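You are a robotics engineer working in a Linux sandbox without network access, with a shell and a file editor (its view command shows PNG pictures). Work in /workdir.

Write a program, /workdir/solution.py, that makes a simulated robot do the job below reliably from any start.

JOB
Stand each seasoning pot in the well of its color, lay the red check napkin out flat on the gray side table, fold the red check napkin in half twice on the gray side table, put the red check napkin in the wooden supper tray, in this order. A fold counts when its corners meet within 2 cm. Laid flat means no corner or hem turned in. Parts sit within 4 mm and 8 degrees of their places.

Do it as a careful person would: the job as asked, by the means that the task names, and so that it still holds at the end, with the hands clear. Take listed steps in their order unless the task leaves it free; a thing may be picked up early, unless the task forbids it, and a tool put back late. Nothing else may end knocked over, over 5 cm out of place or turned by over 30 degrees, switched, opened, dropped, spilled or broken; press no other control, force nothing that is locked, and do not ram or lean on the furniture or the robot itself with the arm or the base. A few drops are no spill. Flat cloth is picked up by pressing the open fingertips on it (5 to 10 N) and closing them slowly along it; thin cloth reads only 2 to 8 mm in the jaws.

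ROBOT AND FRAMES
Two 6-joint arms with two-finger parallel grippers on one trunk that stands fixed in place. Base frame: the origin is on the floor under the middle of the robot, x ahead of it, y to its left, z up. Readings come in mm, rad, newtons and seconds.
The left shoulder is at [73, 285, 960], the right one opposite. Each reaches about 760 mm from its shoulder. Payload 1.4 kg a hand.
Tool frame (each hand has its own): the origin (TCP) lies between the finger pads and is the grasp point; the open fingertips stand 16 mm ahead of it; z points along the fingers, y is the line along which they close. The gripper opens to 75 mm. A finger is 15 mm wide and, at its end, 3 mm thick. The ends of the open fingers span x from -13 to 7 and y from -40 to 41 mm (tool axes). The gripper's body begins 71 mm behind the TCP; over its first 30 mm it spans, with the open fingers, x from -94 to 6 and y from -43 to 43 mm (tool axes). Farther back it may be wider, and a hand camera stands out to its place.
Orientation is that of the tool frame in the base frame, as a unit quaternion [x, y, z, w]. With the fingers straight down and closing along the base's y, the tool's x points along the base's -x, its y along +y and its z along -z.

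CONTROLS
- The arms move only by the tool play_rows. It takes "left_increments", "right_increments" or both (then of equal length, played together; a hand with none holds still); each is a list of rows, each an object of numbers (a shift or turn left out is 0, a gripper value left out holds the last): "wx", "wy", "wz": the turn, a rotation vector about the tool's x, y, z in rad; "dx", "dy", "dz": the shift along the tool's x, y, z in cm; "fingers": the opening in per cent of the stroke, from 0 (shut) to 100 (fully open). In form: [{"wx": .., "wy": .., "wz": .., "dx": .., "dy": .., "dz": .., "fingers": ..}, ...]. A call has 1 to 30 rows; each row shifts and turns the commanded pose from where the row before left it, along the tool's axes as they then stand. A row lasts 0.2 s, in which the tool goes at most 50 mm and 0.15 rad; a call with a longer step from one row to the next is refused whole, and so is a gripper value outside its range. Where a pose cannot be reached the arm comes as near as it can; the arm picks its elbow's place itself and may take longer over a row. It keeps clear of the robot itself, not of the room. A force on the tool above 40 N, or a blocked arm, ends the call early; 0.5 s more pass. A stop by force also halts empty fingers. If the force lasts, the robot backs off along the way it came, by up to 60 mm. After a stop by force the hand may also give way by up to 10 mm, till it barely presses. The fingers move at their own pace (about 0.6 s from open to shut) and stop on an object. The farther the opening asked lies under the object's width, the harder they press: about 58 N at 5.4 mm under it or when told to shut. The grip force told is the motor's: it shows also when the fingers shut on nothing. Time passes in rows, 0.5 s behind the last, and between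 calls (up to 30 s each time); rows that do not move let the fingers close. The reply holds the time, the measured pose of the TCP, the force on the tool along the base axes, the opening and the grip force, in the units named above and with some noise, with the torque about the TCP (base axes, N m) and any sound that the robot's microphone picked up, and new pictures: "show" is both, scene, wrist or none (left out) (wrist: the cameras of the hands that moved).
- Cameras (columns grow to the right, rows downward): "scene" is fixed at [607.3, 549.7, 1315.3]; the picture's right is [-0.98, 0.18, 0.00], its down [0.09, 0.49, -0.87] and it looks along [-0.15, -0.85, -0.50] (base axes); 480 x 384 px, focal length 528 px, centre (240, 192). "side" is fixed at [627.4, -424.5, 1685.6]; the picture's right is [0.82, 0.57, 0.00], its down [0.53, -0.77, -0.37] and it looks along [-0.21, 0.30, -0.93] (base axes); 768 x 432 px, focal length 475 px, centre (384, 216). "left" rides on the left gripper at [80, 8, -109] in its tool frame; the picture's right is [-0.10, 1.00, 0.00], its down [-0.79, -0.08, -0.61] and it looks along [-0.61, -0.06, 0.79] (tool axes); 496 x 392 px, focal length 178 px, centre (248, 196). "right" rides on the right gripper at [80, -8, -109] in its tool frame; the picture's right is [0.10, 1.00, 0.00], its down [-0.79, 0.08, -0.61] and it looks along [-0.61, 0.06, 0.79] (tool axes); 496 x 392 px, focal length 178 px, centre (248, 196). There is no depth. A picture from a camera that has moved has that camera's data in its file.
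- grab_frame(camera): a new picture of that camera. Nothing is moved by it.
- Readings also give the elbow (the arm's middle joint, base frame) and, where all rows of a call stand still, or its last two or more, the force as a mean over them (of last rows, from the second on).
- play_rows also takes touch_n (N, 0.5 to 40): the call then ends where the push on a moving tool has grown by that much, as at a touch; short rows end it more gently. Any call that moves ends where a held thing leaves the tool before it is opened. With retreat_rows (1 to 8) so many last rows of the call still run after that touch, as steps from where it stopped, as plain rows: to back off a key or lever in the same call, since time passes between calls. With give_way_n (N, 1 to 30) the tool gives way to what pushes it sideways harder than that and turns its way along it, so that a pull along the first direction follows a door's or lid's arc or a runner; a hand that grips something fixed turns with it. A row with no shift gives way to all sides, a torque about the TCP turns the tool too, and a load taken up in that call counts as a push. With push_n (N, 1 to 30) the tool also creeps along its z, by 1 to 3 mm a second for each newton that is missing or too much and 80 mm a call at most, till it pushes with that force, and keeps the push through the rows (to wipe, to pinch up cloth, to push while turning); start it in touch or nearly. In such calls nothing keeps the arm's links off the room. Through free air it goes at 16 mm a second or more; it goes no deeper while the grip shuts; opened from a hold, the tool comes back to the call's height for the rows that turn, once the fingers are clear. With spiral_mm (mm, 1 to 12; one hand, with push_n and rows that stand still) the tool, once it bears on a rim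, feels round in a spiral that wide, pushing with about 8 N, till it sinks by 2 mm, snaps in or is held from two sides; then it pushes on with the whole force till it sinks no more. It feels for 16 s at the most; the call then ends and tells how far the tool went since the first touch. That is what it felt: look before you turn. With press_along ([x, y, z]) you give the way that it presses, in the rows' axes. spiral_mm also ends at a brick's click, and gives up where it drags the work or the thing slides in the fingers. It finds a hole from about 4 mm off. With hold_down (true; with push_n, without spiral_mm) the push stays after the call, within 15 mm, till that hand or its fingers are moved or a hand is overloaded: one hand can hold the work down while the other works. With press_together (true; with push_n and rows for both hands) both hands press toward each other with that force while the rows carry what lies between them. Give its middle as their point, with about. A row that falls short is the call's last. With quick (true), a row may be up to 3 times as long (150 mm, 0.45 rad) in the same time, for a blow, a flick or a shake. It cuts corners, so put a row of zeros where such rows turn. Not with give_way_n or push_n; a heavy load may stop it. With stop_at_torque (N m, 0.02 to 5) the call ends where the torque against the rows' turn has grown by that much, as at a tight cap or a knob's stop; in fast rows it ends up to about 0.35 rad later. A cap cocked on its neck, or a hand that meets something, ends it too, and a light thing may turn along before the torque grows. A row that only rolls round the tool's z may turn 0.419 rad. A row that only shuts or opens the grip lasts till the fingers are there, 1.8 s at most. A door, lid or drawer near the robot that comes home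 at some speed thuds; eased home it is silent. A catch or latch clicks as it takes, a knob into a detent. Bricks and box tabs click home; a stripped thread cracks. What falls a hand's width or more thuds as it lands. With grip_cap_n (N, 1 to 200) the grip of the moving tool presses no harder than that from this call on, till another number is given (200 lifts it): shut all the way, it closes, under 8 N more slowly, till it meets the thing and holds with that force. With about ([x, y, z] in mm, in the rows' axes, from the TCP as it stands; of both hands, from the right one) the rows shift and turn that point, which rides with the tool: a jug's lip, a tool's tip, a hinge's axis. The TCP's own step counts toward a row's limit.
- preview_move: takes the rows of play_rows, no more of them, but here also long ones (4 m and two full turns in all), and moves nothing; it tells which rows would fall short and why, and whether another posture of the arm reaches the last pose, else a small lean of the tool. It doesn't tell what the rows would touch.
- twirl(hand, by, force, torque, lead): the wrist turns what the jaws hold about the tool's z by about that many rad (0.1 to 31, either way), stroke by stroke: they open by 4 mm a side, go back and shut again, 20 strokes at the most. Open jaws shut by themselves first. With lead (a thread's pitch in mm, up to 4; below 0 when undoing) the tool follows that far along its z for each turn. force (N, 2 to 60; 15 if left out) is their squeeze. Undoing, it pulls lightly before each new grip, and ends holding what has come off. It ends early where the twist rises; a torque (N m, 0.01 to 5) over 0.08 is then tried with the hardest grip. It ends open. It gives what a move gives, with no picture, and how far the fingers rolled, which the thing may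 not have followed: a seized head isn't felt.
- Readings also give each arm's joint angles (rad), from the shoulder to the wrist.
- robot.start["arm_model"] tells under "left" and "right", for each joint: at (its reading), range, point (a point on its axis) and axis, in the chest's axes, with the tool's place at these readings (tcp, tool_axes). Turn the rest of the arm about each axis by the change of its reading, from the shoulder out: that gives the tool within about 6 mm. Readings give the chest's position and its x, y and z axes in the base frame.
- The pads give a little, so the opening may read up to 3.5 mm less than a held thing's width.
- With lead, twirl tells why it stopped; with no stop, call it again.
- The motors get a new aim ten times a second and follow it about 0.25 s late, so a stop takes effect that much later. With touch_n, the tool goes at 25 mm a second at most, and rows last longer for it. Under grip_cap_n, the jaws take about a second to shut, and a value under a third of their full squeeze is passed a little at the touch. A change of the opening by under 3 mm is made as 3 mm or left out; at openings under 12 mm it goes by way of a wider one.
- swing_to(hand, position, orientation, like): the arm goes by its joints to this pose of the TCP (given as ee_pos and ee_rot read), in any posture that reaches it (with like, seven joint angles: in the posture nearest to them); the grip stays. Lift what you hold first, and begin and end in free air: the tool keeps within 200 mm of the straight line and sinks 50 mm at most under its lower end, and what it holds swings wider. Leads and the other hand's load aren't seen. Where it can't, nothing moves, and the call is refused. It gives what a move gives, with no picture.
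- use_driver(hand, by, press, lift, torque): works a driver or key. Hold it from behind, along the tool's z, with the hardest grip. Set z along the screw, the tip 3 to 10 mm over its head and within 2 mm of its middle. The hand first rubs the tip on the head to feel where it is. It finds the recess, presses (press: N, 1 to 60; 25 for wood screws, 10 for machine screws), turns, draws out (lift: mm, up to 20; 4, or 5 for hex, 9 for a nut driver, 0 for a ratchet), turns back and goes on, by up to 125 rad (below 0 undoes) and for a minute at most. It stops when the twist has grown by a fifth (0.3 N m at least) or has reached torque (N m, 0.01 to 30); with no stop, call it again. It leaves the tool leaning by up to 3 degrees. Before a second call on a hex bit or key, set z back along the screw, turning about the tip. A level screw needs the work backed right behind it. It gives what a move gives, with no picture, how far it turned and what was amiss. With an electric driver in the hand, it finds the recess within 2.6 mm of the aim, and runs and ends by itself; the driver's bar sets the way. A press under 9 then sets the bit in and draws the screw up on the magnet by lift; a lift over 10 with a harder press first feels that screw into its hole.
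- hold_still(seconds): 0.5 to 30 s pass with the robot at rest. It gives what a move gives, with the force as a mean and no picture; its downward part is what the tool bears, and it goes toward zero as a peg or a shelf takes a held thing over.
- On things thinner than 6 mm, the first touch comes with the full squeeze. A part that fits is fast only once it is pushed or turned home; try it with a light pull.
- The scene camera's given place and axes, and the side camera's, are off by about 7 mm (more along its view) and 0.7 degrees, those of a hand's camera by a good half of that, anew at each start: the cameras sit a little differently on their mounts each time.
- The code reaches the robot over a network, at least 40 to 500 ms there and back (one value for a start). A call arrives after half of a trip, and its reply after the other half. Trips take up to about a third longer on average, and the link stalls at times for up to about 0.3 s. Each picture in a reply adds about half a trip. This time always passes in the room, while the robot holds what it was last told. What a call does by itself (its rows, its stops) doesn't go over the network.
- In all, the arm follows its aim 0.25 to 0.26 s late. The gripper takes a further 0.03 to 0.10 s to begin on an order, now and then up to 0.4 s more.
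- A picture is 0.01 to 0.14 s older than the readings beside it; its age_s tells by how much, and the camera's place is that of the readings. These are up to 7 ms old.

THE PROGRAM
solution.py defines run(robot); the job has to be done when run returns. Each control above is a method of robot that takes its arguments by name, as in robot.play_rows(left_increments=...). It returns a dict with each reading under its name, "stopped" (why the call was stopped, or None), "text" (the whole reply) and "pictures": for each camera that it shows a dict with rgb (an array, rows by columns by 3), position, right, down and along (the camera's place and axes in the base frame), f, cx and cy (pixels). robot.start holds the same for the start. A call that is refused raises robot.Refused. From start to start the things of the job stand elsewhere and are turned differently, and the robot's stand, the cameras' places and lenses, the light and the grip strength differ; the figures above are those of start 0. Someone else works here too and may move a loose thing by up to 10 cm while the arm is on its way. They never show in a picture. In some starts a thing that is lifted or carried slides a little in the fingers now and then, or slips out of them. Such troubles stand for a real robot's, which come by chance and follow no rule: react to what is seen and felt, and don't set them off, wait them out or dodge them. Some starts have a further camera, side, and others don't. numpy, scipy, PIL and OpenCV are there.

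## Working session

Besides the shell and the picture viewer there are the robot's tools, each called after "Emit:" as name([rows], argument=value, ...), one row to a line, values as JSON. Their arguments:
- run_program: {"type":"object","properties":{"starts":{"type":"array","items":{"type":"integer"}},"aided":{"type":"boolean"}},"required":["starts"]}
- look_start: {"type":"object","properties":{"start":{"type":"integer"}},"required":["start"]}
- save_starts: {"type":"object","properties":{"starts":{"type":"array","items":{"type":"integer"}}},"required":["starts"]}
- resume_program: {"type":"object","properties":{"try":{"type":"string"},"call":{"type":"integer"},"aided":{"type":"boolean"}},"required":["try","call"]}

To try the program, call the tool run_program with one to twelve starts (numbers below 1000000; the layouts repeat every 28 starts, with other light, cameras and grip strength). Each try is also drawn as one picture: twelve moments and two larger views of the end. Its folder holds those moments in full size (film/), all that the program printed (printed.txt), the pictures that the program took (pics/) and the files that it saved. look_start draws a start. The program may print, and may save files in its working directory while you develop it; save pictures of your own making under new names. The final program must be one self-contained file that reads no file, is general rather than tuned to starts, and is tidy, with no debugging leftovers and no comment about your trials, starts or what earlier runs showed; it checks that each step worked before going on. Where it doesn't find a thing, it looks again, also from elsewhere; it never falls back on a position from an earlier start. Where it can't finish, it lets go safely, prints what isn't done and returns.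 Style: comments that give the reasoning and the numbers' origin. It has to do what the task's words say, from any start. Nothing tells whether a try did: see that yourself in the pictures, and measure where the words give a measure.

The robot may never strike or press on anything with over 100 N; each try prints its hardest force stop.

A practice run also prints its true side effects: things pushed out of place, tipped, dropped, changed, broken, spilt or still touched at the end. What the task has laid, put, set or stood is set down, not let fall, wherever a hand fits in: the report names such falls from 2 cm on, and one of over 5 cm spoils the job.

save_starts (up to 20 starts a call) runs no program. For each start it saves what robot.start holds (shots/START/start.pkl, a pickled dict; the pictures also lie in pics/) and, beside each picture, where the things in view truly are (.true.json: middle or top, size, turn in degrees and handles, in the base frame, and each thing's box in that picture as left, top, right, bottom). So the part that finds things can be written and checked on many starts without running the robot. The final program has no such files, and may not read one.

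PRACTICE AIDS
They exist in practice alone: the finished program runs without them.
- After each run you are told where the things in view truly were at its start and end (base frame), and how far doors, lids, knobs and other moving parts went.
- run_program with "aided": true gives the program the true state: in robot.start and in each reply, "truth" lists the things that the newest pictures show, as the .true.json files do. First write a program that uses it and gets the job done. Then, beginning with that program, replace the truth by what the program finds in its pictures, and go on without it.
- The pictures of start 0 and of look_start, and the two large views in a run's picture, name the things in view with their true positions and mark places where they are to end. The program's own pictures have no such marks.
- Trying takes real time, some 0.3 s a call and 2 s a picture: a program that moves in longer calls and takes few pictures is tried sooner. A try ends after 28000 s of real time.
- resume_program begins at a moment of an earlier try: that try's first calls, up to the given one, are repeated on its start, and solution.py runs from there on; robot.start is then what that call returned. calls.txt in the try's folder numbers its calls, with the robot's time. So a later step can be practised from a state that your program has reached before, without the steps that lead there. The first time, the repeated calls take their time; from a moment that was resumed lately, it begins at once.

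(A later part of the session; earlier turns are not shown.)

```bash
cd /workdir; cat src/75_spread.py
```

```text
# ------------------------------------------------------- spreading the napkin
FREE_MIDDLES = (313, 335, 352)   # y of the napkin's middle: between the tray and the neighbours, or more to the left
HANG_Z = 1040.0           # the napkin's length over the table
LEAST_SPAN = 85.0         # between two pinches, which only hands that lean apart can manage
CORNER_INSET = 55.0       # a pinch nearer to a corner leaves it curled
STROKE = 62.0             # the cloth in a pinch's ridge, and on from there towards the corner
# The ways of the fingertips (x, height) that lay a hanging napkin down. Held by a hem, it is drawn over
# the table's edge, which irons it. A heap is laid towards the robot, so that what hung free lies beyond.
HEM_LAYING = ((-262, 297), (-258, 215), (-228, 140), (-170, 80), (-100, 42), (-35, 20), (10, 12), (34, 6))
HEAP_LAYING = ((50, 297), (60, 215), (15, 175), (-60, 125), (-125, 60), (-170, 12))
# The same for a hem that is held by its faces, with the fingers' tilt.
FLIPPING = ((-256, 60, -15), (-262, 180, -5), (-266, 297, 0), (-264, 215, 0), (-228, 140, 5), (-170, 80, 15), (-100, 42, 25),
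            (-35, 20, 30), (5, 12, 30), (24, 6, 30))


def survey_cloth(rig):
    """These views cover the free table from both sides, without the hand in the way."""
    views = []
    rig.park_both()
    rig.grip({hand: 75 for hand in SIDE})
    for hand, tour in (("left", [(-20, 410, -15)]), ("right", [(-150, 300, 5), (-40, 280, 10), (70, 320, 15)])):
        poses = [rig.vantage(hand, place(rig.room, [x, y, TABLE_Z]), 960, heading, 0) for x, y, heading in tour]
        views += [rig.look_from(hand, pose) for pose in poses if pose]
        rig.park(hand)
    return Sight(views, place(rig.room, [-310, 100, 0]), place(rig.room, [WALLS[0], 520, 0]), CLOTH_Z - 1)


class Hold:
    """Two points to pinch, on the napkin's side `out`."""

    def __init__(self, merit, points, out, on_hem):
        self.merit, self.out, self.on_hem = merit, unit(at(out, 0)), on_hem
        self.points = [at(point, CLOTH_Z) for point in points]
        self.middle = np.mean(self.points, 0)
        self.wide = on_hem and np.linalg.norm(points[1] - points[0]) > 160


class Hem:
    """A piece of hem that lies in the open on the napkin's side `out`, as far as it can be followed. For both of
    its ends, `corners` tells whether a corner belongs there, `whole` whether that shows, and `ends` how far along it lies."""

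    def __init__(self, sight, patch, k):
        junctions = patch.hems[k]
        self.sight, self.out = sight, unit(np.mean([STEPS[k] @ patch.nodes[index][1] for index in junctions], 0))
        self.along = np.array([-self.out[1], self.out[0]])
        line = [patch.nodes[index][0] for index in junctions]
        (self.ends, self.hidden), (self.corners, self.whole) = np.zeros((2, 2)), np.zeros((2, 2), bool)
        for i, sign in enumerate((-1, 1)):
            step, side = STEPS[(k + sign) % 4], patch.hems[(k + sign) % 4]
            last = max(junctions, key=lambda index: step @ index)
            missing = step @ np.subtract(side[0], last) if len(side) > 1 else -1
            self.corners[i] = 0 <= missing < 5
            if self.corners[i]:
                self.ends[i] = sign * patch.nodes[last][0] @ self.along + CHECK * (1 + missing)
                self.whole[i] = all(patch.shows(sight, last + (missing + 0.5) * step + STEPS[k] / 2, way) for way in (step, STEPS[k]))
                self.hidden[i] = CHECK * missing * (not self.whole[i])
            else:
                line += list(sight.outline(patch.nodes[last][0] + CHECK * self.out, sign * self.along, self.out) - CHECK * self.out)
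                self.ends[i] = max(sign * self.along @ point for point in line)
        self.line = np.array(sorted(line, key=lambda point: point @ self.along))
        self.complete = self.corners.all() and patch.steps_across(STEPS[k - 1]) == CHECKS - 2
        self.merit = (60 + 7 * len(junctions) + self.spans(CORNER_INSET).sum() + 29 * (self.corners + 0.7 * self.whole).sum()
                      + self.complete * (40 + 40 * self.whole.sum()))
        if len(patch.hems[k - 2]) > 7 and patch.steps_across(STEPS[k]) < CHECKS - 2:
            self.merit -= 70   # this hem or the opposite one is a fold
        # A short straight edge without a corner may as well be a fold.
        self.sure = self.corners.any() or len(junctions) >= 10

    def spans(self, inset):
        """How far along the hem the hands go, if they keep `inset` from its corners."""
        spans = self.ends - np.where(self.corners, inset, 12)
        if not self.corners.all():
            spans -= ~self.corners * max(spans.sum() - (CHECK * CHECKS - 2 * np.mean(inset)), 0) / (~self.corners).sum()
        return spans

    def points(self, spans, depth):
        return np.array([s * self.along + (np.interp(s, self.line @ self.along, self.line @ self.out) + CHECK - depth) * self.out
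                         for s in spans * [-1, 1]])

    def hold(self):
        spans = self.spans(CORNER_INSET)
        spans += self.corners * np.clip(135 - spans.sum(), 0, 12)
        return Hold(self.merit, self.points(spans, CHECK), self.out, True)

    def abreast(self, depth):
        """A point for each hand, this deep in from the hem, when that faces the robot."""
        return dict(zip(SIDE, (at(point, CLOTH_Z) for point in self.points(self.spans(INSET + self.hidden), depth))))

    def onward(self, rig, points, push):
        return carrying(rig, on_line(rig, points, push), FLIPPING[:4]) + carrying(rig, on_line(rig, points, 0), FLIPPING[4:])

    def carry(self, rig, way):
        """Lift the napkin until it hangs before the table, and lay it down the other way up."""
        follow(rig, way[:3], step=20)
        DEBUG_LOOK(rig, 'taut')
        follow(rig, way[3:], step=15)
        DEBUG_LOOK(rig, 'low')


def hems(sight):
    """The hems in all views together and in each of them."""
    found = [Hem(part, patch, k) for part in [sight] + sight.parts for patch in part.patches for k in range(4) if len(patch.hems[k]) > 1]
    return [hem for hem in found if hem.sure]


def heap_holds(rig, sight, inset):
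    """Holds on any two ends of whatever lies there."""
    cloth = footprint(rig, sight)
    ends = [cloth[abs(s - s.max() + inset) < 19].mean(0) for s in circle(16) @ cloth.T]
    for i, j in zip(*np.triu_indices(16, 4)):
        across = np.cross(UP, at(ends[j] - ends[i], 0))
        if j - i <= 12 and np.linalg.norm(across) > LEAST_SPAN and abs(unit(across)[0]) > 0.5:
            out = (ends[i] + ends[j]) / 2 - cloth.mean(0)
            yield Hold(0.5 * np.linalg.norm(across), (ends[i], ends[j]), out, False)


def pair(middle, line, width, **options):
    """A station with both hands on a level line of this bearing, from the right hand to the left one."""
    return Station({hand: middle + SIDE[hand] * width / 2 * towards(line) for hand in SIDE},
                   rot_z(np.radians(line - 90)), **options)


class Spreading:
    """Lifting the napkin by a hold, stretching it, and laying it down with its middle at `y`."""

    def __init__(self, rig, hold, sight):
        self.rig, self.hold, self.sight, self.y, self.way = rig, hold, sight, None, None
        self.care = 1 if hold.on_hem else 0.03
        self.across = 90 + np.degrees(rig.room[2])
        left = np.cross(UP, hold.out) if hold.on_hem else towards(self.across)
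        self.tips = dict(zip(SIDE, sorted(hold.points, key=lambda point: -point @ left)))

    def hanging(self, width):
        return pair(place(self.rig.room, [-110, self.y, HANG_Z]), self.across, width, care=0.4 * self.care)

    def lifting(self, tips):
        """The napkin is peeled off the table before it is turned, since dragging it sideways would roll it up."""
        middle, chord = (tips["left"] + tips["right"]) / 2, tips["left"] - tips["right"]
        line, width, top = bearing(chord), np.linalg.norm(chord), self.hanging(0).tips["left"]
        peel = -self.hold.out if self.hold.on_hem else (top - middle) / 100
        points = [at(middle + back * peel, z) for back, z in ((0, 810), (20, 890), (45, 965), (70, HANG_Z))]
        turned = [pair(point, line, width, care=0.4 * self.care) for point in points]
        turned += [pair(points[-1] + s * (top - points[-1]), line + s * wrap(self.across - line), width, care=0.4 * self.care)
                   for s in (1 / 3, 2 / 3)]
        return turned + [self.hanging(width)]

    def laying(self, width):
        strokes = {hand: SIDE[hand] * STROKE * towards(self.across) for hand in SIDE}
        return [pair(place(self.rig.room, [x, self.y, CLOTH_Z + z]), self.across, width, care=self.care * (0.4 + ramp(z, 200, 50)),
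                     strokes=strokes if z < 8 and self.hold.wide else ())
                for x, z in (HEM_LAYING if self.hold.on_hem else HEAP_LAYING)]

    def plan(self):
        """Plan the whole way, and return its cost."""
        chord, plans = self.tips["left"] - self.tips["right"], [(BARRED, None, None)]
        if (abs(wrap(self.across - bearing(chord))) > 105 or np.linalg.norm(chord) < LEAST_SPAN   # the arms cannot cross
                or len(on_table(self.rig, np.array(self.hold.points)[:, :2])) < 2):
            return BARRED
        for self.y in FREE_MIDDLES:
            plan = plan_way(self.rig, taking(self.tips, rot_z(np.radians(bearing(chord) - 90)), self.care) + self.lifting(self.tips)
                            + self.laying(np.linalg.norm(chord)), PINCH_OPENING)
            plans += [(*plan, self.y)] if plan else []
            if plan and plan[0] < 70:
                break
        cost, self.way, self.y = min(plans, key=lambda plan: plan[0])
        return cost

    def pull_taut(self):
        """Move the hands apart until they lag, which they do by 1 mm for each newton. Returns their span."""
        rig, width = self.rig, span(self.rig)
        while width < 330 and width - span(rig) < 7 and all(holds_cloth(rig, hand) for hand in SIDE):
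            width += 12
            plan = plan_way(rig, [self.hanging(width)], 10, held=True)
            if not plan:
                break
            follow(rig, plan[1], step=12)
        LOG('   taut', round(width), round(span(rig)), rig.opening('left'), rig.opening('right'))
        return span(rig) - 3

    def run(self):
        """False if the napkin could not be taken by this hold."""
        rig, hold = self.rig, self.hold
        LOG('OP', 'wide' if hold.wide else 'hem' if hold.on_hem else 'heap', round(bearing(hold.out)), round(hold.merit), self.y, [within(rig.room, p)[:2].round().tolist() for p in hold.points])
        tips = take(rig, self.way[:2], self.sight if hold.on_hem else None, -8 * hold.on_hem * hold.out)
        if not tips:
            return False
        up = self.lifting(tips)
        way = held_way(rig, up + self.laying(np.linalg.norm(tips["left"] - tips["right"])), PINCH_OPENING)
        if not way:
            let_go(rig, SIDE)
            return False
        follow(rig, way[:len(up)], step=25)
        width = self.pull_taut()
        DEBUG_LOOK(rig, 'taut')
        shake(rig)
        DEBUG_LOOK(rig, 'shaken')
        if not all(holds_cloth(rig, hand) for hand in SIDE):
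            raise Trouble("the napkin has slipped")
        downs = (held_way(rig, self.laying(narrower), PINCH_OPENING) for narrower in np.arange(width, 70, -25))
        follow(rig, next(filter(None, downs), way[len(up):]), step=15)
        DEBUG_LOOK(rig, 'low')
        if hold.wide:
            # One hand smooths its corner while the other one holds the hem.
            unpinch(rig, "right", -STROKE * towards(self.across))
            press_cloth(rig, ["right"], [{}] * 3, 10, hold_down=True)
            unpinch(rig, "left", STROKE * towards(self.across))
            withdraw(rig, SIDE)
        else:
            let_go(rig, SIDE)
        return True


def shake(rig):
    """Layers that cling to each other come apart when they are whipped to and fro."""
    swings = [40 * ahead(rig) - 20 * UP, -40 * ahead(rig)] * 4 + [np.zeros(3)]
    paths = {hand: [(rig.goal(hand)[0] + swing, rig.goal(hand)[1]) for swing in swings] for hand in SIDE}
    if all(rig.slack(hand, pose) > 0.03 for hand in SIDE for pose in paths[hand]):
        rig.play({hand: increments([rig.command[hand]] + [rig.told(hand, pose) for pose in paths[hand]]) + [{}] * 4 for hand in SIDE}, quick=True)
    else: LOG('   no shake')


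def span(rig):
    return np.linalg.norm(tip(rig, "left") - tip(rig, "right"))


class Spreader:
    """Opens the napkin step by step, and keeps in mind what the earlier steps have shown."""

    def __init__(self, rig):
        self.rig = rig
        self.missed = []            # the middles of holds that could not be taken
        self.most, self.whim, self.slides = 0, 0, 0

    def options(self, sight):
        """Merit, middle and move for the best holds, the best first. When those have not helped, chance gets a say."""
        rig, count = self.rig, len(sight.patches[0].nodes) if sight.patches else 0
        if not self.slides:
            self.whim = 0 if count > self.most + 10 or not self.most else min(self.whim + 15, 70)
        self.most = max(self.most, count, 1)
        moves = [(hold.merit, hold, Spreading(rig, hold, sight)) for hold in heap_holds(rig, sight, 31 + 6 * min(len(self.missed), 3))]
        for hem in hems(sight):
            hold = hem.hold()
            # Hands take the napkin's sides only at full stretch and twisted.
            moves.append((hem.merit - 100 * ramp(hem.out[0], 0.5, 0.1), hold, Spreading(rig, hold, sight)))
            if hem.spans(INSET + hem.hidden).sum() > 110 and hem.out[0] < 0.45 and self.slides < 3:
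                moves.append((hem.merit + 20 + 70 * hem.complete, hold, Scooping(rig, hem)))
        # Several views may show the same hem, which shall not get several chances.
        luck = (not self.slides) * self.whim * rig.dice.normal(0, [1, 1, 0])
        options = [(merit + luck @ hold.out + rig.dice.normal(0, self.whim / 5), hold.middle, move) for merit, hold, move in moves
                   if all(np.linalg.norm(hold.middle - other) > 18 for other in self.missed)]
        return sorted(options, key=lambda option: -option[0])[:30]

    def step(self, sight):
        options, best = self.options(sight), (-np.inf, None, None)
        for merit, middle, move in options:
            cost = move.plan() if merit - 10 > best[0] else BARRED
            if cost < BARRED and merit - 0.6 * cost > best[0]:
                best = merit - 0.6 * cost, middle, move
        _, middle, move = best
        LOG('   options', [(round(m), type(h).__name__[:2], round(bearing(h.piece.out if type(h) is Scooping else h.hold.out))) for m, _, h in options[:7]], 'best', round(max(best[0], -999)), 'whim', self.whim)
        self.slides = self.slides + 1 if isinstance(move, Scooping) and not move.scooping else 0
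        if not move:
            LOG('OP fetch')
            self.missed = []
            fetch(self.rig, sight)
        elif move.run():
            self.missed = []
        else:
            LOG('OP miss')
            self.missed.append(middle)


def fetch(rig, sight):
    """Draw the napkin, by its leading part, to where both hands reach it."""
    cloth = footprint(rig, sight)
    shift = place(rig.room, [-110, FREE_MIDDLES[0], 0]) - at(cloth.mean(0), 0)
    point = at(cloth[cloth @ shift[:2] >= np.percentile(cloth @ shift[:2], 40)].mean(0), CLOTH_Z)
    ends = [point + 60 * UP, point + shift + 60 * UP, point + shift + 25 * unit(shift) + 15 * UP]
    way = cheapest(plan_way(rig, taking({hand: point}, np.eye(3), 0.02) + [Station({hand: end}, np.eye(3), 0.02) for end in ends],
                            PINCH_OPENING) for hand in SIDE)
    if not way or not take(rig, way[:1]):
        return False
    follow(rig, way[1:])
    let_go(rig, way[0])
    return True


def set_down(rig):
    """After any trouble with the napkin: bring it down on the free table with one hand, and park both."""
    holding = [hand for hand in SIDE if holds_cloth(rig, hand)]
    for hand in SIDE:
        if hand not in holding[-1:]:
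            let_go(rig, [hand])
            rig.park(hand)
    for hand in holding[-1:]:
        start, end = tip(rig, hand), place(rig.room, [-130, FREE_MIDDLES[0] + 60 * SIDE[hand], CLOTH_Z + 15])
        points = [at(start, max(start[2], 900)), at(end + [120, 0, 0], max(start[2], 900)), end + [70, 0, 90], end]
        way = held_way(rig, [Station({hand: point}, np.eye(3), 0.02) for point in points], PINCH_OPENING)
        if not way:
            raise Trouble("there is no way to set the napkin down")
        follow(rig, way)
        let_go(rig, [hand])
        rig.park(hand)
```

```bash
cd /workdir; cat dev/e50.py dev/cloth3.py dev/devtools.py dev/seq.sh dev/build.py; cat src/55_pots.py
```

```text
CAL_RUN = None
LIMIT = 1900
def DEBUG_SYM(rig, tag):
    c = within(rig.room, TRUE(rig) + [3, 0, 0]) - [0, 0, 740] if tag != 'up' else 0
    if tag != 'up': LOG('  ', tag, 'w', rig.opening('left'), rig.opening('right'), 'tips', *[within(rig.room, tip(rig, h)) - [0, 0, 740] for h in SIDE], c.round().astype(int).tolist())
    if tag in ('down', 'low'): rig.look('left'); rig.look('right')
def state(rig, sight):
    c = rig.corners; D = np.linalg.norm(c[:, None] - c[None], axis=2); d = np.sort(D[np.triu_indices(4, 1)])
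    p = sight.patches[0] if sight.patches else None
    if lies_flat(sight): return 'flat', d[0]
    if p and d[5] < 55 and 0.2 < rig.open < 0.33 and len(p.nodes) > 40: return 'square', d[5]
    if p and d[1] < 40 and d[2] > 260 and rig.open > 0.44 and len(p.nodes) > 120:
        return 'strip' if p.steps_across(p.frame(0)[1]) > 13 else 'across', d[1]
    return 'open', rig.open if d[5] > 80 else d[5]
def run(robot):
    rig = dev_start(robot); spreader = Spreader(rig); hist = []; spun = False
    while True:
        try:
            sight = survey_cloth(rig); CORN(rig, 'op%d' % len(hist)); kind, value = state(rig, sight)
            hist.append(f'{kind[:2]}{value:.0f}' if value > 1 else str(value)); LOG('STATE', kind, value, [len(p.nodes) for p in sight.patches][:3])
            if time.time() - T0 > LIMIT + 900 * (kind != 'open'): break
            if kind != 'open': spreader = Spreader(rig)
            if kind in ('flat', 'strip'):
                if not fold(rig, sight): hist.append('nofold')
            elif kind == 'across': turn_strip(rig, sight)
            elif kind == 'square' and not spun:
                spun = turn_square(rig, sight, 180, 135, (-82, 317))
            elif kind == 'square':
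                if to_tray(rig, sight, crease_side(sight, -45)):
                    rig.look_from('right', rig.vantage('right', place(rig.room, BAY), 930, 0, 5)); hist.append(CORN(rig, 'tray'))
                    rig.look_from('right', rig.vantage('right', place(rig.room, BAY + [40, 0, 0]), 930, 10, 10)); rig.park('right')
                break
            else: spreader.step(sight)
        except Trouble as e:
            LOG('TROUBLE', e); hist.append('(' + str(e)[:40] + ')')
            try: set_down(rig)
            except Trouble as e: hist.append('END ' + str(e)); break
    print(*hist)


def W(rig, x, y, z): return place(rig.room, [x, y, z])
def NAP(rig, tag=''):
    t = {t['name']: t for t in LAST_TRUTH[0] or [] if 'centre' in t}.get('red check napkin')
    if t is None: LOG('   NAP', tag, None); return
    c = np.array(t['own_corners'], float); rig.corners = c; rig.open = t.get('lies_open') or 0
    LOG('NAP', tag, 'view', _n[0], (c - at(rig.room, 0)).round().astype(int).tolist(), t.get('lies_open'), t.get('top_z'), 'sides', np.linalg.norm(c - np.roll(c, 1, 0), axis=1).round().astype(int).tolist(), 't', rig.reading['t'], 'real', round(time.time() - T0), 'call', _calls[0])
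    return c
def DEBUG_LOOK(rig, tag):
    rig.look('scene'); NAP(rig, tag)
_calls = [0]
def dev_start(robot):
    rig = dev_rig(robot)
    if robot.start['t'] == 0:
        try: seat_pots(rig)
        except Trouble as e: print('POTS', e)
        rig.park('right')
        pickle.dump((rig.cal.state, rig.cal.cov, rig.fixed), open(f'/workdir/cache/{START}.pkl', 'wb'))
    rig.handled = None; rig.grip({'right': 75}, grip_cap_n=200)
    LOG('CLOTH'); return rig

def CORN(rig, tag):
    c = NAP(rig, tag)
    if c is None: return 'none'
    D = np.linalg.norm(c[:, None] - c[None], axis=2); d = np.sort(D[np.triu_indices(4, 1)])
    return d.round().astype(int).tolist()
def FLAT(rig):
    c = rig.corners
    return rig.open > 0.95 and np.linalg.norm(c - np.roll(c, 1, 0), axis=1).min() > 281
def NEXT(specs):
    f = '/workdir/cache/counter'; k = int(open(f).read()); open(f, 'w').write(str(k + 1)); LOG('SPEC', k); return specs[k % len(specs)]
def TRUE(rig, hand='scene'):
    g = rig.robot.grab_frame(camera=hand)
    return np.array([t for t in g['truth'] if t['name'] == 'red check napkin'][0]['own_corners'], float)
def edge_pinch(rig, hand, edge, inw, R, d, newtons):
    opening = d + 14
    p = edge + (d - opening / 2) * inw
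    rig.travel(hand, tip_pose(p + 50 * UP, R), opening=opening)
    touch(rig, hand, p, R, opening, newtons)
    s = np.sign(R[:, 1] @ inw); n = 4
    press_cloth(rig, hand, [{"fingers": f / .75, 'dy': s * opening / n / 20} for f in np.linspace(opening, 0, n + 1)[1:]], newtons)
    p = at(tip(rig, hand), CLOTH_Z); rig.move({hand: [tip_pose(p + 8 * UP, R)]}, step=10)
    LOG('   edge', hand, rig.opening(hand), p - edge); rig.look(hand)
    return p


# ---- development only
import pickle, time, os, json
np.set_printoptions(precision=1, suppress=True, linewidth=170)
T0 = time.time()
def save_cal(rig): pickle.dump((rig.cal.state, rig.cal.cov, rig.fixed), open('cal.pkl', 'wb'))
import re
START = int(re.search(r'start(\d+)', os.getcwd()).group(1))
CAL_RUN = None
def dev_rig(robot):
    if robot.start['t'] == 0:
        rig = Rig(robot); rig.calibrate(); save_cal(rig)
        pickle.dump((rig.cal.state, rig.cal.cov, rig.fixed), open(f'/workdir/cache/{START}.pkl', 'wb'))
        return rig
    state, cov, fixed = pickle.load(open(f'/workdir/runs/{CAL_RUN}_start{START}/cal.pkl' if CAL_RUN else f'/workdir/cache/{START}.pkl', 'rb'))
    robot.start['pictures'] = {n: None for n in fixed}
    rig = Rig(robot); rig.cal.state, rig.cal.cov = state, cov; rig.room = rig.cal.tray.copy()
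    rig.pots = {c: well_top(rig, c) for c in COLOURS}
    return rig
_look = Rig.look
_n = [0]
def _dev_look(self, name):
    g = self.robot.grab_frame(camera=name)
    view = View(name, g['pictures'][name], self.reading)
    self.cal.pose_view(view)
    if name in SIDE: view.hide_hand(view.tool, view.opening)
    _n[0] += 1; LAST_TRUTH[0] = g.get('truth')
    os.makedirs('views', exist_ok=True)
    pickle.dump(dict(name=name, picture=g['pictures'][name], reading={k: v for k, v in self.reading.items() if k not in ('pictures', 'truth', 'arm_model')}, camera=view.camera, tool=getattr(view, 'tool', None),
                     tools={h: self.tool(h) for h in SIDE}, truth=g.get('truth'), tray=self.cal.tray.copy()), open(f'views/{_n[0]:03d}_{name}.pkl', 'wb'))
    return view
Rig.look = _dev_look
_logf = open('log.txt', 'a')
def LOG(*a): print(*a, file=_logf, flush=True)
def ANGLES(R):
    d = R @ [0, 1, 0]; return int(round(np.degrees(np.arctan2(-d[0], d[1])))), int(round(np.degrees(np.arccos(-R[2, 2]))))
def DEBUG_HOVER(rig, colour, hover, foot):
    v = rig.look('right'); T = {t['name']: t for t in LAST_TRUTH[0] or [] if 'centre' in t}
    if colour + ' seasoning pot' in T and 'wooden supper tray' in T:
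        W = np.array(T['wooden supper tray']['centre'][:2]) + WELLS[COLOURS.index(colour), :2]; P = T[colour + ' seasoning pot']
        p, R = rig.tool('right')
        LOG('hover', colour, 'true off', np.array(P['centre']) - at(W, 797.5), 'tilt', P['tilt'], 'tray', rig.cal.tray[:2] - T['wooden supper tray']['centre'][:2])
LAST_TRUTH = [None]
_play = Rig.play
def _dev_play(self, rows, **o):
    r = _play(self, rows, **o)
    if r: LOG('   STOP', list(rows), r[:90], self.reading['t'])
    if re.search('short|reach|itself|other', self.reading['text']): LOG('   TEXT', [l[:200] for l in self.reading['text'].split('\n') if re.search('short|reach|itself|other', l)])
    snd = [l for l in self.reading['text'].split('\n') if 'sound' in l or 'heard' in l or 'thud' in l]
    if snd: LOG('   SOUND', snd, self.reading['t'])
    return r
Rig.play = _dev_play
for d in /workdir/runs/$1_start*; do echo -n "${d##*start}: "; grep -E "^NAP (op|tray)|^OP|^TROUBLE" $d/log.txt | sed -E 's/^NAP (op[0-9]+|tray).*\]\] ([0-9.]+|None) .*/\1=\2/; s/^op//; s/=0\./=./; s/^OP ([a-zA-Z]+) ?(-?[0-9]*).*/\1\2/; s/^TROUBLE.*/TROUBLE/; s/scoopHem/FLIP/; s/scoopSheet/FOLD/' | tr '\n' ' '; echo; done
import glob,sys
files=sorted(glob.glob('/workdir/src/[0-8]*.py'))+(sys.argv[1:] or ['/workdir/src/90_run.py'])
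open('/workdir/solution.py','w').write(''.join(open(f).read() for f in files))


# -------------------------------------------------------------- seating pots
POT_HAND = "right"   # the tray and all places where pots stand are within its reach
GRIP_DEPTH = 6.0     # of the TCP under the cap's dome: the fingertips stay above the tray's rim
CARRY_Z = 817.0      # of a carried pot's foot: over the other pots (802) and the heaped napkin


def well_top(rig, colour):
    """Where the cap of a seated pot is."""
    return place(rig.cal.tray, at(WELLS[COLOURS.index(colour)], TRAY_FLOOR_Z + CAP_HEIGHT))


def survey_pots(rig, colours, height):
    """Look over the whole free table for these pots."""
    spots = ((-200, -50, -15), (-190, 90, 0), (-180, 230, 15), (-150, 370, 35), (-30, 340, 30), (-40, 210, 15))
    poses = [rig.vantage(POT_HAND, place(rig.room, [x, y, TABLE_Z + CAP_HEIGHT]), height, heading, 5)
             for x, y, heading in spots]
    rig.grip({POT_HAND: 75})
    views = [rig.look_from(POT_HAND, pose) for pose in poses[::-1] if pose]
    for colour in colours:
        rig.pots.pop(colour, None)
    rig.pots.update(find_pots(views, rig.cal.tray, colours))


def plan_pot(rig, colour):
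    """How to hold a pot: a merit and the hand's orientations at the pot and at its well. Both have
    the same lean, so that the pot stays upright. Upright fingers are the most exact, but beside
    the wall only a hand that leans towards it has room. None if there is no room at all."""
    plans = []
    for lean in range(0, 49, 8):
        ends = []
        for top, opening, enough in ((rig.pots[colour], 52, 18), (well_top(rig, colour), 44, 9)):
            options = [(-99, 0)]
            for heading in range(-120, 121, 15):
                poses = [(top + (z - GRIP_DEPTH) * UP, aim(heading, lean)) for z in (0, 25, 77)]
                if min(rig.slack(POT_HAND, pose) for pose in poses[::2]) > 0.1:
                    gap = min(rig.clearance(POT_HAND, pose, opening, colour) for pose in poses)
                    options.append((min(gap, enough) - abs(heading) / 90, heading))
            ends.append(max(options))
        if min(ends)[0] > 2:
            plans.append((ends[0][0] + ends[1][0] - lean / 16, aim(ends[0][1], lean), aim(ends[1][1], lean)))
    return max(plans, key=lambda plan: plan[0], default=None)


def holds_pot(rig):
    return 28 < rig.opening(POT_HAND) < 38   # a pot reads 33


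def pick_pot(rig, colour, R):
    """Take the pot by its cap and lift it. Returns where its foot is in the tool frame, or None."""
    top = rig.pots[colour]
    rig.travel(POT_HAND, (top + (77 - GRIP_DEPTH) * UP, R), opening=52)
    # Look from close by: that is more exact, and the pot may have been moved meanwhile.
    fits = []
    for height in (71, 45):
        rig.go({POT_HAND: [(top + height * UP, R)]})
        fits.append(fit_cap(rig.look(POT_HAND), colour, top))
        top = top if fits[-1] is None else fits[-1]
    if all(fit is None for fit in fits):
        rig.rise([POT_HAND], 40)
        return None
    rig.pots[colour] = top
    rig.go({POT_HAND: [(top + 30 * UP, R)]})
    rig.settle(POT_HAND, (top + 30 * UP, R), 1.5)
    if not rig.move({POT_HAND: [(rig.goal(POT_HAND)[0] - (30 + GRIP_DEPTH) * UP, R)]}, step=12):
        rig.grip({POT_HAND: 0}, grip_cap_n=35)
    if not holds_pot(rig):
        rig.grip({POT_HAND: 52})
        rig.rise([POT_HAND], 77, step=20)
        return None
    p, R = rig.tool(POT_HAND)
    foot = R.T @ (at(top, TABLE_Z) - p) * [1, 0, 1]   # the closing fingers have centred it
    del rig.pots[colour]
    rig.move({POT_HAND: [(rig.goal(POT_HAND)[0] + (CARRY_Z - TABLE_Z) * UP, R)]}, step=15)
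    return foot


def look_at_tray(rig, hand):
    """Fit the tray in a new picture of this hand. It is light and may have slid, and leaving
    it some freedom also takes up what the hand strays in just this posture."""
    view = rig.look(hand)
    if holds_pot(rig):
        view.hide(view.tool[0] + np.array([[x, y, z] for x in (-22, 22) for y in (-22, 22) for z in (-50, 15)]))
    rig.cal.loosen_tray(3)
    if not rig.cal.see_tray(view):
        LOG('   tray not fitted', getattr(view, 'stats', None))
        rig.cal.loosen_tray(20)
        rig.cal.see_tray(view, rough=True)
    return view


def let_pot_go(rig):
    """Open just enough to clear the neighbours, and rise."""
    rig.grip({POT_HAND: 44})
    rig.rise([POT_HAND], 75, step=15)


def put_pot(rig, colour, R, foot, origin):
    """Carry the held pot to its well and seat it. If it won't go in, stand it where it was."""
    def pose(z):
        return at(well_top(rig, colour), z) - R @ foot, R

    def foot_z():
        p, R = rig.tool(POT_HAND)
        return (p + R @ foot)[2]

    def sink(mm):
        rig.move({POT_HAND: [(rig.goal(POT_HAND)[0] - mm * UP, R)]}, step=5)
        LOG('   foot', round(foot_z(), 1), rig.reading['right_ft_force'])

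    try:
        rig.travel(POT_HAND, pose(CARRY_Z), step=25)
    except Trouble:
        if not holds_pot(rig):
            return False
        raise
    for feel_round in (False, True):
        look_at_tray(rig, POT_HAND)
        if not holds_pot(rig) or rig.move({POT_HAND: [pose(RING_Z + 7)]}, step=12):
            break
        rig.settle(POT_HAND, pose(RING_Z + 7))
        DEBUG_HOVER(rig, colour, pose(RING_Z + 7), foot)
        # The arm gives by about 1 mm for each newton, so a pot that meets the ring bears lightly.
        sink(15)
        if foot_z() < RING_Z - 2.5:
            sink(foot_z() - TRAY_FLOOR_Z)
        elif feel_round:
            rig.press(POT_HAND, [{}] * 6, 6, spiral_mm=7)
        if holds_pot(rig) and foot_z() < RING_Z - 7:   # the well is 17 deep
            let_pot_go(rig)
            return True
        rig.rise([POT_HAND], CARRY_Z - foot_z(), step=15)
    if holds_pot(rig):
        rig.travel(POT_HAND, (origin[0] + (CARRY_Z - TABLE_Z) * UP, origin[1]), step=25)
        rig.move({POT_HAND: [(origin[0] + 20 * UP, origin[1])]}, step=12)
        rig.press(POT_HAND, [{}] * 12, 4)
        let_pot_go(rig)
    return False


def unseated_pots(rig):
    """The colours whose cap does not show over its well, seen from two sides if need be."""
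    missing = list(COLOURS)
    for heading in (0, -25):
        pose = rig.vantage(POT_HAND, place(rig.cal.tray, [WELLS[0, 0], 0, 800]), 910, heading, 0)
        if missing and pose:
            rig.travel(POT_HAND, pose, opening=75)
            view = look_at_tray(rig, POT_HAND)
            fits = {colour: fit_cap(view, colour, well_top(rig, colour)) for colour in missing}
            LOG('check', {c: None if f is None else (f - well_top(rig, c))[:2].round(1).tolist() for c, f in fits.items()})
            missing = [colour for colour, fit in fits.items()
                       if fit is None or np.linalg.norm(fit - well_top(rig, colour)) > 5]
    return missing


def seat_pots(rig):
    todo, lost = list(COLOURS), True
    for attempt in range(12):
        if not todo:
            todo = unseated_pots(rig)
            if not todo:
                return
            lost = True
        if lost:
            survey_pots(rig, todo, 930 - 20 * (attempt % 3))
            LOG('survey', {c: p[:2].round().tolist() for c, p in rig.pots.items() if c in todo})
        plans = [(plan_pot(rig, colour), colour) for colour in todo if colour in rig.pots]
        # The pot with most room goes first, which makes room for the others.
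        plans = sorted((plan for plan in plans if plan[0]), key=lambda plan: -plan[0][0])
        lost = True
        if plans:
            (_, R_pot, R_well), colour = plans[0]
            rig.handled = colour
            LOG('plan', colour, [ANGLES(R) for R in (R_pot, R_well)])
            foot = pick_pot(rig, colour, R_pot)
            origin = (rig.goal(POT_HAND)[0] - (CARRY_Z - TABLE_Z) * UP, R_pot)
            if foot is not None and put_pot(rig, colour, R_well, foot, origin):
                todo.remove(colour)
                rig.pots[colour], lost = well_top(rig, colour), False
            LOG('done', colour, foot is not None, not lost, rig.reading['t'])
    raise Trouble("not seated: the " + ", ".join(todo) + " pot")
```

```bash
cd /workdir; bash dev/seq.sh 119; for s in 127 128; do echo == $s; awk '/STATE flat/{f=1} f' runs/119_start$s/log.txt | cut -c1-260; done
```

```text
124: 0=.21 heap159 1=.23 heap129 2=.42 wide44 3=.83 slide 4=.73 wide15 5=.69 wide-3 6=.74 slide 7=.74 FLIP undo miss 8=.74 wide0 9=.69 slide 10=.72 FLIP undo miss 11=.71 wide-2 12=.76 slide 13=.78 FLIP undo miss 14=.77 wide5 15=.76 slide 16=.79 FLIP 17=.89 
125: 0=.23 heap-49 miss 1=.22 heap-115 2=.26 hem-50 3=.62 slide 4=.71 FLIP 5=.73 slide 6=.68 FLIP 7=.98 slide 8=.84 slide 9=.73 wide-60 10=.97 slide 11=.96 FLIP 12=.98 slide 13=.98 slide 14=.96 slide TROUBLE 16=.96 slide TROUBLE 18=.96 slide TROUBLE 20=.96 wide-1 21=.93 slide 22=.95 FLIP 23=.97 slide 24=.97 FLIP 25=.97 slide 26=.97 FOLD 27=.51 turn89 28=.5 slide 29=.49 FOLD 30=.26 spin180 31=.27 tray-37 tray=.25 
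126: 0=.28 heap-152 TROUBLE 2=.45 hem15 3=.64 slide 4=.66 slide 5=.58 wide12 6=.66 slide 7=.84 FLIP undo miss 8=.83 slide 9=.63 wide-44 10=.87 slide 11=.9 slide 12=.89 slide 13=.89 hem2 14=.88 slide 15=.91 FLIP 16=.96 slide 17=.96 FOLD 18=.5 turn84 19=.49 slide 20=.48 FOLD undo 22=.48 FOLD undo 24=.48 FOLD undo 26=.48 FOLD undo 28=.48 slide 29=.48 FOLD undo 31=.48 FOLD undo 33=.48 FOLD undo 35=.48 FOLD undo 37=.48 FOLD undo 39=.48 FOLD undo 41=.48 FOLD undo 43=.48 FOLD undo 45=.48 FOLD undo 47=.48 FOLD undo 49=.48 FOLD undo 51=.48 FOLD undo 53=.48 FOLD undo 55=.48 FOLD undo 57=.48 FOLD undo 59=.48 FOLD undo 61=.48 FOLD undo 63=.47 
127: 0=.23 slide 1=.25 heap-142 2=.34 heap-100 3=.39 wide27 4=.97 slide 5=.98 FOLD 6=.5 turn90 7=.48 slide 8=.49 FOLD 9=.27 spin180 10=.26 tray-60 tray=.26 
128: 0=.24 heap177 1=.31 hem-45 2=.84 slide 3=.88 FLIP 4=.97 slide 5=.98 FOLD 6=.51 turn91 7=.5 slide 8=.5 FOLD 9=.25 spin180 10=.26 tray-50 tray=.35 
129: 0=.18 heap171 1=.52 wide43 2=.95 slide 3=.96 FOLD 4=.5 turn92 5=.5 slide 6=.5 FOLD undo 8=.48 FOLD undo 10=.47 FOLD undo 12=.47 slide 13=.48 FOLD undo 15=.47 slide 16=.47 FOLD undo 18=.46 slide 19=.45 slide 20=.49 turn90 21=.5 slide 22=.49 FOLD 23=.28 slide 24=.28 FLIP 25=.28 slide 26=.28 
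130: 0=.18 heap135 1=.4 hem53 2=.93 slide 3=.95 FOLD 4=.49 turn87 5=.5 slide 6=.49 FOLD 7=.26 hem7 8=.23 heap104 9=.26 heap-137 miss 10=.25 heap-107 miss 11=.24 heap168 12=.23 heap-82 13=.2 
131: 0=.2 heap-172 1=.33 heap-178 2=.37 hem37 3=.78 slide 4=.89 FLIP 5=.97 slide 6=.8 wide20 7=.39 slide 8=.39 slide 9=.4 slide 10=.41 heap-121 11=.43 wide25 12=.97 slide 13=.79 wide-71 14=.86 slide 15=.78 slide 16=.8 FLIP 17=.98 slide 18=.98 FLIP 19=.97 slide 20=.99 FOLD 21=.48 turn85 22=.49 slide 23=.5 FOLD 24=.26 spin180 25=.26 tray-42 tray=.35 
132: 0=.21 heap135 1=.37 hem44 TROUBLE 3=.18 heap-153 4=.23 hem41 5=.54 slide 6=.57 FLIP caught undo miss 7=.57 heap44 8=.35 wide31 TROUBLE 10=.22 heap-135 TROUBLE 12=.19 fetch 13=.26 heap171 14=.33 wide13 15=.66 slide 16=.74 slide 17=.65 
133: 0=.24 heap-172 1=.33 hem50 2=.87 slide 3=.96 FLIP 4=.97 slide 5=.98 wide1 6=.95 slide 7=.95 wide-5 8=.95 slide 9=.96 FOLD 10=.5 turn88 11=.49 slide 12=.48 FOLD undo 14=.48 slide 15=.48 FOLD undo 17=.48 slide 18=.48 FOLD undo 20=.48 FOLD undo 22=.46 
134: 0=.24 heap153 1=.33 heap-169 2=.38 wide33 3=.88 slide 4=.89 FLIP 5=.87 slide 6=.89 FLIP 7=.96 slide 8=.97 slide 9=.76 wide-67 10=.96 slide 11=.96 wide-1 12=.94 slide 13=.98 FLIP undo miss 14=.95 wide-7 15=.96 slide 16=.95 FLIP 17=.88 slide 18=.88 FLIP 19=.97 slide 20=.96 wide-1 21=.96 
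137: 0=.23 heap-171 1=.47 wide43 2=.49 slide TROUBLE 4=.49 slide TROUBLE 6=.49 slide TROUBLE 8=.49 heap-130 9=.78 wide7 10=.91 slide 11=.94 FLIP TROUBLE 13=.21 heap35 TROUBLE 15=.24 slide 16=.31 FLIP 17=.51 slide 18=.56 FLIP undo miss 19=.56 slide 20=.49 hem-51 miss 21=.47 hem-18 22=.59 slide 23=.61 
== 127
STATE flat 280.3515650036575 [356]
OP slide [[-218.0, 446.0], [-227.0, 193.0]] None
   slide [([-155.0, 443.0], (-92, 12)), ([-164.0, 194.0], (88, 12))] {'left': np.float64(6.9143734068530875), 'right': np.float64(4.520584394165326)}
   lag [array([-0. ,  1.1,  2.7]), array([1. , 0.5, 2. ])]
NAP op5 view 68 [[16, 165, 742], [-274, 165, 735], [-272, 457, 737], [22, 451, 743]] 0.98 747.0 sides [286, 290, 292, 294] t 601.6 real 795 call 0
STATE flat 286.0646780013219 [359]
OP scoopSheet [[-275.0, 439.0], [-276.0, 190.0]] (23, (-28, 0), [(-90, 39), (90, 28)])
   close left [ 1.7 -3.7] 0.05
   close right [-0.5 -0.5] 0.03
   low w 69.7 69.7 tips [-237.7  437.6    2.7] [-242.   189.2    2.2] [[19, 165, 2], [-271, 165, -5], [-270, 457, -3], [24, 452, 3]]
   shut w 1.5 1.7 tips [-250.   436.5   10.6] [-254.   189.3    8.9] [[19, 165, 2], [-263, 173, 26], [-259, 448, 30], [23, 452, 3]]
   apex w 1.5 1.7 tips [-230.8  436.8  142.2] [-232.1  188.6  141.8] [[-73, 176, 2], [-225, 172, 160], [-232, 440, 166], [-75, 457, 3]]
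   far left [-79.2 437.  743. ] 0.04092034703692574
   far right [-77.2 193.5 743. ] 0.015125998721788658
   over w 1.5 1.7 tips [-116.6  434.9   29.1] [-113.2  186.6   30.1] [[-73, 176, 2], [-100, 167, 44], [-108, 440, 50], [-74, 457, 3]]
   errors {'left': array([-0.3, -0.5, -0.2]), 'right': array([-1.7, -0.4, -1.2])} [(-85, 27), (84, 27)]
   down w 1.5 1.7 tips [-112.8  433.1   11.5] [-111.4  186.4   10.5] [[-73, 177, 4], [-96, 167, 23], [-104, 438, 34], [-75, 458, 3]]
NAP op6 view 80 [[-76, 176, 742], [-87, 164, 745], [-81, 455, 743], [-77, 458, 742]] 0.5 767.0 sides [282, 17, 291, 5] t 675.9 real 880 call 0
STATE across 16.55294535724685 [167]
OP turn 90
   plans [8, 8]
   slide [([-185.0, 435.0], (-58, 12)), ([-114.0, 207.0], (-55, 19))] {'left': np.float64(7.495107061888916), 'right': np.float64(5.783254654322377)}
   lag [array([-1.1,  0.9,  1.6]), array([-2.3, -1.7, -2.9])]
   TEXT ['left hand out of reach, approached as far as the arm can: row 2 (row 2: the arm would meet the other arm; short by 20.0 mm and 0.017 rad)']
NAP op7 view 84 [[41, 411, 742], [50, 402, 745], [-243, 411, 743], [-247, 414, 743]] 0.48 767.0 sides [288, 13, 293, 5] t 737.1 real 937 call 0
STATE strip 13.076696830622021 [153]
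OP slide [[-246.0, 393.0], [-250.0, 291.0]] None
   slide [([-185.0, 392.0], (-91, 28)), ([-187.0, 290.0], (-44, 30))] {'left': np.float64(8.113003321676388), 'right': np.float64(3.6692033932906725)}
   lag [array([-0. , -0.5,  2.5]), array([-0.1, -0.1, -1.8])]
NAP op8 view 88 [[15, 441, 742], [23, 431, 746], [-272, 450, 741], [-276, 451, 739]] 0.49 767.0 sides [291, 13, 296, 5] t 795.6 real 989 call 0
STATE strip 13.416407864998739 [156, 4]
OP scoopSheet [[-276.0, 431.0], [-276.0, 327.0]] (43, (-28, 0), [(-90, 44), (90, 44)])
   close left [ 2.5 -6.5] 0.05
   close right [-2.5  5.5] 0.1
   low w 70.0 70.0 tips [-238.3  430.6    2.9] [-244.9  327.6    2. ] [[17, 441, 2], [25, 432, 6], [-269, 450, -1], [-273, 451, -3]]
   shut w 2.7 2.2 tips [-251.   430.7    8.1] [-256.6  328.8   10.1] [[14, 443, 2], [22, 435, 6], [-261, 448, 32], [-259, 444, 25]]
   apex w 2.7 2.2 tips [-230.7  430.6  142.2] [-231.8  326.9  140.9] [[-91, 468, 2], [-83, 459, 6], [-230, 439, 172], [-232, 436, 165]]
   far left [-84.  434.9 743. ] 0.03523715925731095
   far right [-77.5 323.4 743. ] 0.3340673937432122
   over w 2.7 2.2 tips [-126.3  433.3   31. ] [-130.6  328.9   29.4] [[-91, 468, 2], [-83, 459, 5], [-116, 444, 58], [-119, 441, 53]]
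   errors {'left': array([-0.7, -0.4, -2. ]), 'right': array([-0.3,  0.1, -0.5])} [(-83, 32), (83, 46)]
   down w 2.8 2.2 tips [-120.3  432.8    9.6] [-126.9  329.7   10.4] [[-92, 469, 2], [-84, 460, 4], [-110, 443, 37], [-113, 440, 32]]
NAP op9 view 100 [[-94, 469, 743], [-86, 461, 743], [-83, 448, 744], [-94, 445, 752]] 0.27 759.0 sides [26, 11, 13, 14] t 876.2 real 1108 call 0
STATE square 25.632011235952593 [77]
OP spin 180 135 (-50, 3) 0.5516706661638491
   pressed right [-156.6  393. ] (-50, 3) [-0.4 -0.6 -2.7] tilts [0.1] [0.12, -0.17, -0.01]
NAP op10 view 104 [[-182, 330, 743], [-178, 340, 743], [-167, 348, 744], [-164, 331, 746]] 0.26 759.0 sides [18, 11, 14, 17] t 919.3 real 1160 call 0
STATE square 23.45207879911715 [70]
OP tray -60.07873657393473 250.16366499036852 -70.3129295545031 (15, [(19, 12), (19, 17), (40, 21), (15, 21), (0, 32), (0, 32), (0, 32), (-5, 21), (-7, 27), (-7, 27)])
   pressed right [-59.9 249.2] (19, 12) [ 0.4 -0.1 -0.4] tilts [-0.1] [0.16, 0.07, 0.01]
   w 2.5
   pinched w 75.0 2.5 tips [-324.5  752.1  247.4] [-60.1 251.9   3.1] [[-175, 324, 2], [-171, 333, 2], [-160, 341, 4], [-154, 325, 9]]
   in w 75.0 2.4 tips [-324.5  752.   247.4] [ 26.1 -69.   16.2] [[-30, 68, 8], [-22, 67, 8], [-9, 66, 10], [-14, 50, 13]]
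NAP tray view 105 [[-33, 69, 748], [-26, 68, 748], [-12, 67, 750], [-16, 52, 753]] 0.26 777.0 sides [25, 7, 14, 16] t 949.9 real 1229 call 0
== 128
STATE flat 274.49590160874897 [365]
OP slide [[-215.0, 502.0], [-242.0, 253.0]] None
   slide [([-154.0, 492.0], (-98, 4)), ([-188.0, 246.0], (82, 12))] {'left': np.float64(7.204798430364235), 'right': np.float64(6.451020490283781)}
   lag [array([-0. ,  0.3,  2.2]), array([-0.2, -0.2,  2.8])]
NAP op5 view 71 [[11, 197, 749], [-270, 214, 757], [-269, 500, 733], [20, 489, 756]] 0.98 757.0 sides [292, 282, 287, 290] t 606.5 real 745 call 0
STATE flat 281.62741343839383 [363]
OP scoopSheet [[-276.0, 477.0], [-278.0, 232.0]] (21, (-28, 0), [(-91, 30), (89, 30)])
   close left [-0.3 -1.3] 0.04
   close right [-0.3 -0.3] 0.03
   low w 70.0 70.0 tips [-240.9  477.4    1.6] [-243.4  231.8    1.9] [[12, 197, 9], [-269, 212, 17], [-271, 498, -7], [18, 489, 16]]
   shut w 2.3 1.8 tips [-251.2  476.     9.2] [-256.7  231.9    8. ] [[12, 200, 9], [-262, 214, 32], [-252, 492, 13], [9, 492, 15]]
   apex w 2.2 1.8 tips [-231.   476.1  141.7] [-231.8  231.6  141.3] [[-78, 210, 9], [-221, 218, 165], [-231, 489, 147], [-93, 500, 15]]
   far left [-89.5 478.8 743. ] 0.06950509765942461
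   far right [-78.  228.2 743. ] 0.0321019875239355
   over w 2.2 1.8 tips [-126.8  469.5   29.8] [-115.  226.   30.] [[-77, 209, 9], [-105, 205, 43], [-126, 484, 35], [-94, 499, 15]]
   errors {'left': array([-0.7,  1.3, -0.8]), 'right': array([-1. ,  0.2, -1. ])} [(-89, 6), (93, 26)]
   down w 2.2 1.8 tips [-122.2  471.1    9.6] [-111.9  226.2   10.2] [[-78, 209, 10], [-100, 207, 26], [-120, 484, 17], [-95, 500, 14]]
NAP op6 view 83 [[-76, 210, 742], [-78, 209, 742], [-85, 501, 752], [-88, 502, 741]] 0.51 755.0 sides [292, 2, 292, 11] t 682.2 real 837 call 0
STATE across 11.445523142259598 [171]
OP turn 91
   plans [14, 14]
   slide [([-190.0, 467.0], (-55, 12)), ([-109.0, 246.0], (-53, 30))] {'left': np.float64(7.0254896144136865), 'right': np.float64(5.858350635272245)}
   lag [array([-2.3,  2.3,  0.9]), array([ 0.8, -0.7, -2.6])]
NAP op7 view 87 [[36, 416, 741], [36, 413, 742], [-245, 406, 753], [-246, 405, 741]] 0.5 754.0 sides [282, 3, 281, 12] t 744.2 real 903 call 0
STATE strip 12.083045973594572 [171]
OP slide [[-246.0, 390.0], [-249.0, 288.0]] None
   slide [([-186.0, 389.0], (-81, 25)), ([-188.0, 285.0], (-74, 30))] {'left': np.float64(7.056762887351283), 'right': np.float64(6.72987844852139)}
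   lag [array([0.5, 1. , 1.9]), array([1.4, 0.8, 2.1])]
NAP op8 view 91 [[16, 419, 741], [16, 417, 742], [-278, 407, 748], [-277, 404, 737]] 0.5 755.0 sides [293, 2, 294, 11] t 803.0 real 952 call 0
STATE strip 11.445523142259598 [171]
OP scoopSheet [[-280.0, 389.0], [-275.0, 286.0]] (39, (-28, 0), [(-91, 39), (89, 51)])
   close left [ 1.5 -6.5] 0.12
   close right [0.2 1. ] 0.12
   low w 70.4 70.0 tips [-243.   389.1    2. ] [-239.2  286.8    2.4] [[15, 419, 1], [15, 417, 2], [-279, 404, 8], [-278, 401, -3]]
   shut w 2.3 2.3 tips [-254.3  387.3    9.3] [-251.5  288.1    8.9] [[15, 419, 1], [15, 417, 2], [-262, 404, 29], [-262, 400, 26]]
   apex w 2.3 2.3 tips [-232.5  385.7  141.4] [-231.7  288.3  140.2] [[-82, 419, 1], [-82, 417, 2], [-232, 396, 166], [-233, 392, 164]]
   far left [-84.  394.1 743. ] 0.0399952378146134
   far right [-74.6 303.4 743. ] 0.04947367656073964
   over w 2.3 2.3 tips [-126.3  397.1   30.1] [-117.4  300.3   28.5] [[-82, 419, 1], [-82, 417, 2], [-117, 413, 53], [-118, 409, 52]]
   errors {'left': array([-0.6,  0.5, -1.2]), 'right': array([-0.2, -0.2,  0.5])} [(-81, 38), (83, 46)]
   down w 2.4 2.3 tips [-121.3  395.8    9.3] [-111.5  301.4   12.2] [[-83, 421, 2], [-84, 420, 3], [-112, 412, 32], [-113, 407, 32]]
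NAP op9 view 103 [[-82, 422, 741], [-82, 421, 742], [-85, 420, 743], [-91, 419, 747]] 0.25 756.0 sides [11, 1, 3, 7] t 878.0 real 1051 call 0
STATE square 11.224972160321824 [81]
OP spin 180 135 (-60, 18) 0.4471322063955372
   pressed right [-151.7  345.9] (-60, 18) [ 0.4  0.5 -5.1] tilts [0.2] [0.07, -0.07, 0.04]
NAP op10 view 107 [[-151, 390, 741], [-152, 390, 742], [-152, 388, 743], [-154, 382, 747]] 0.26 755.0 sides [10, 1, 2, 7] t 921.0 real 1108 call 0
STATE square 10.44030650891055 [81]
OP tray -50.466442615079714 276.1575878778735 -19.236856778948194 (20, [(70, 28), (70, 38), (51, 41), (27, 34), (-1, 43), (-1, 37), (-1, 37), (-8, 28), (-8, 27), (-8, 27)])
   pressed right [-50.9 276.6] (70, 29) [-0.4  0.7 -0.8] tilts [ 0.3  0.3 -0.3 -0.3] [0.11, 0.14, 0.04]
   w 2.3
   pinched w 75.0 2.3 tips [-378.5  698.1  244.2] [-53.1 280.2   3. ] [[-137, 387, 1], [-138, 387, 2], [-138, 384, 3], [-139, 380, 7]]
   in w 75.0 2.3 tips [-378.5  698.1  244.2] [ 28.2 -69.   19.3] [[-53, 158, 8], [-47, 150, 13], [119, 42, 7], [117, 37, 8]]
NAP tray view 108 [[-54, 158, 748], [-48, 149, 753], [118, 41, 747], [116, 36, 748]] 0.35 775.0 sides [209, 12, 198, 5] t 952.5 real 1183 call 0
```

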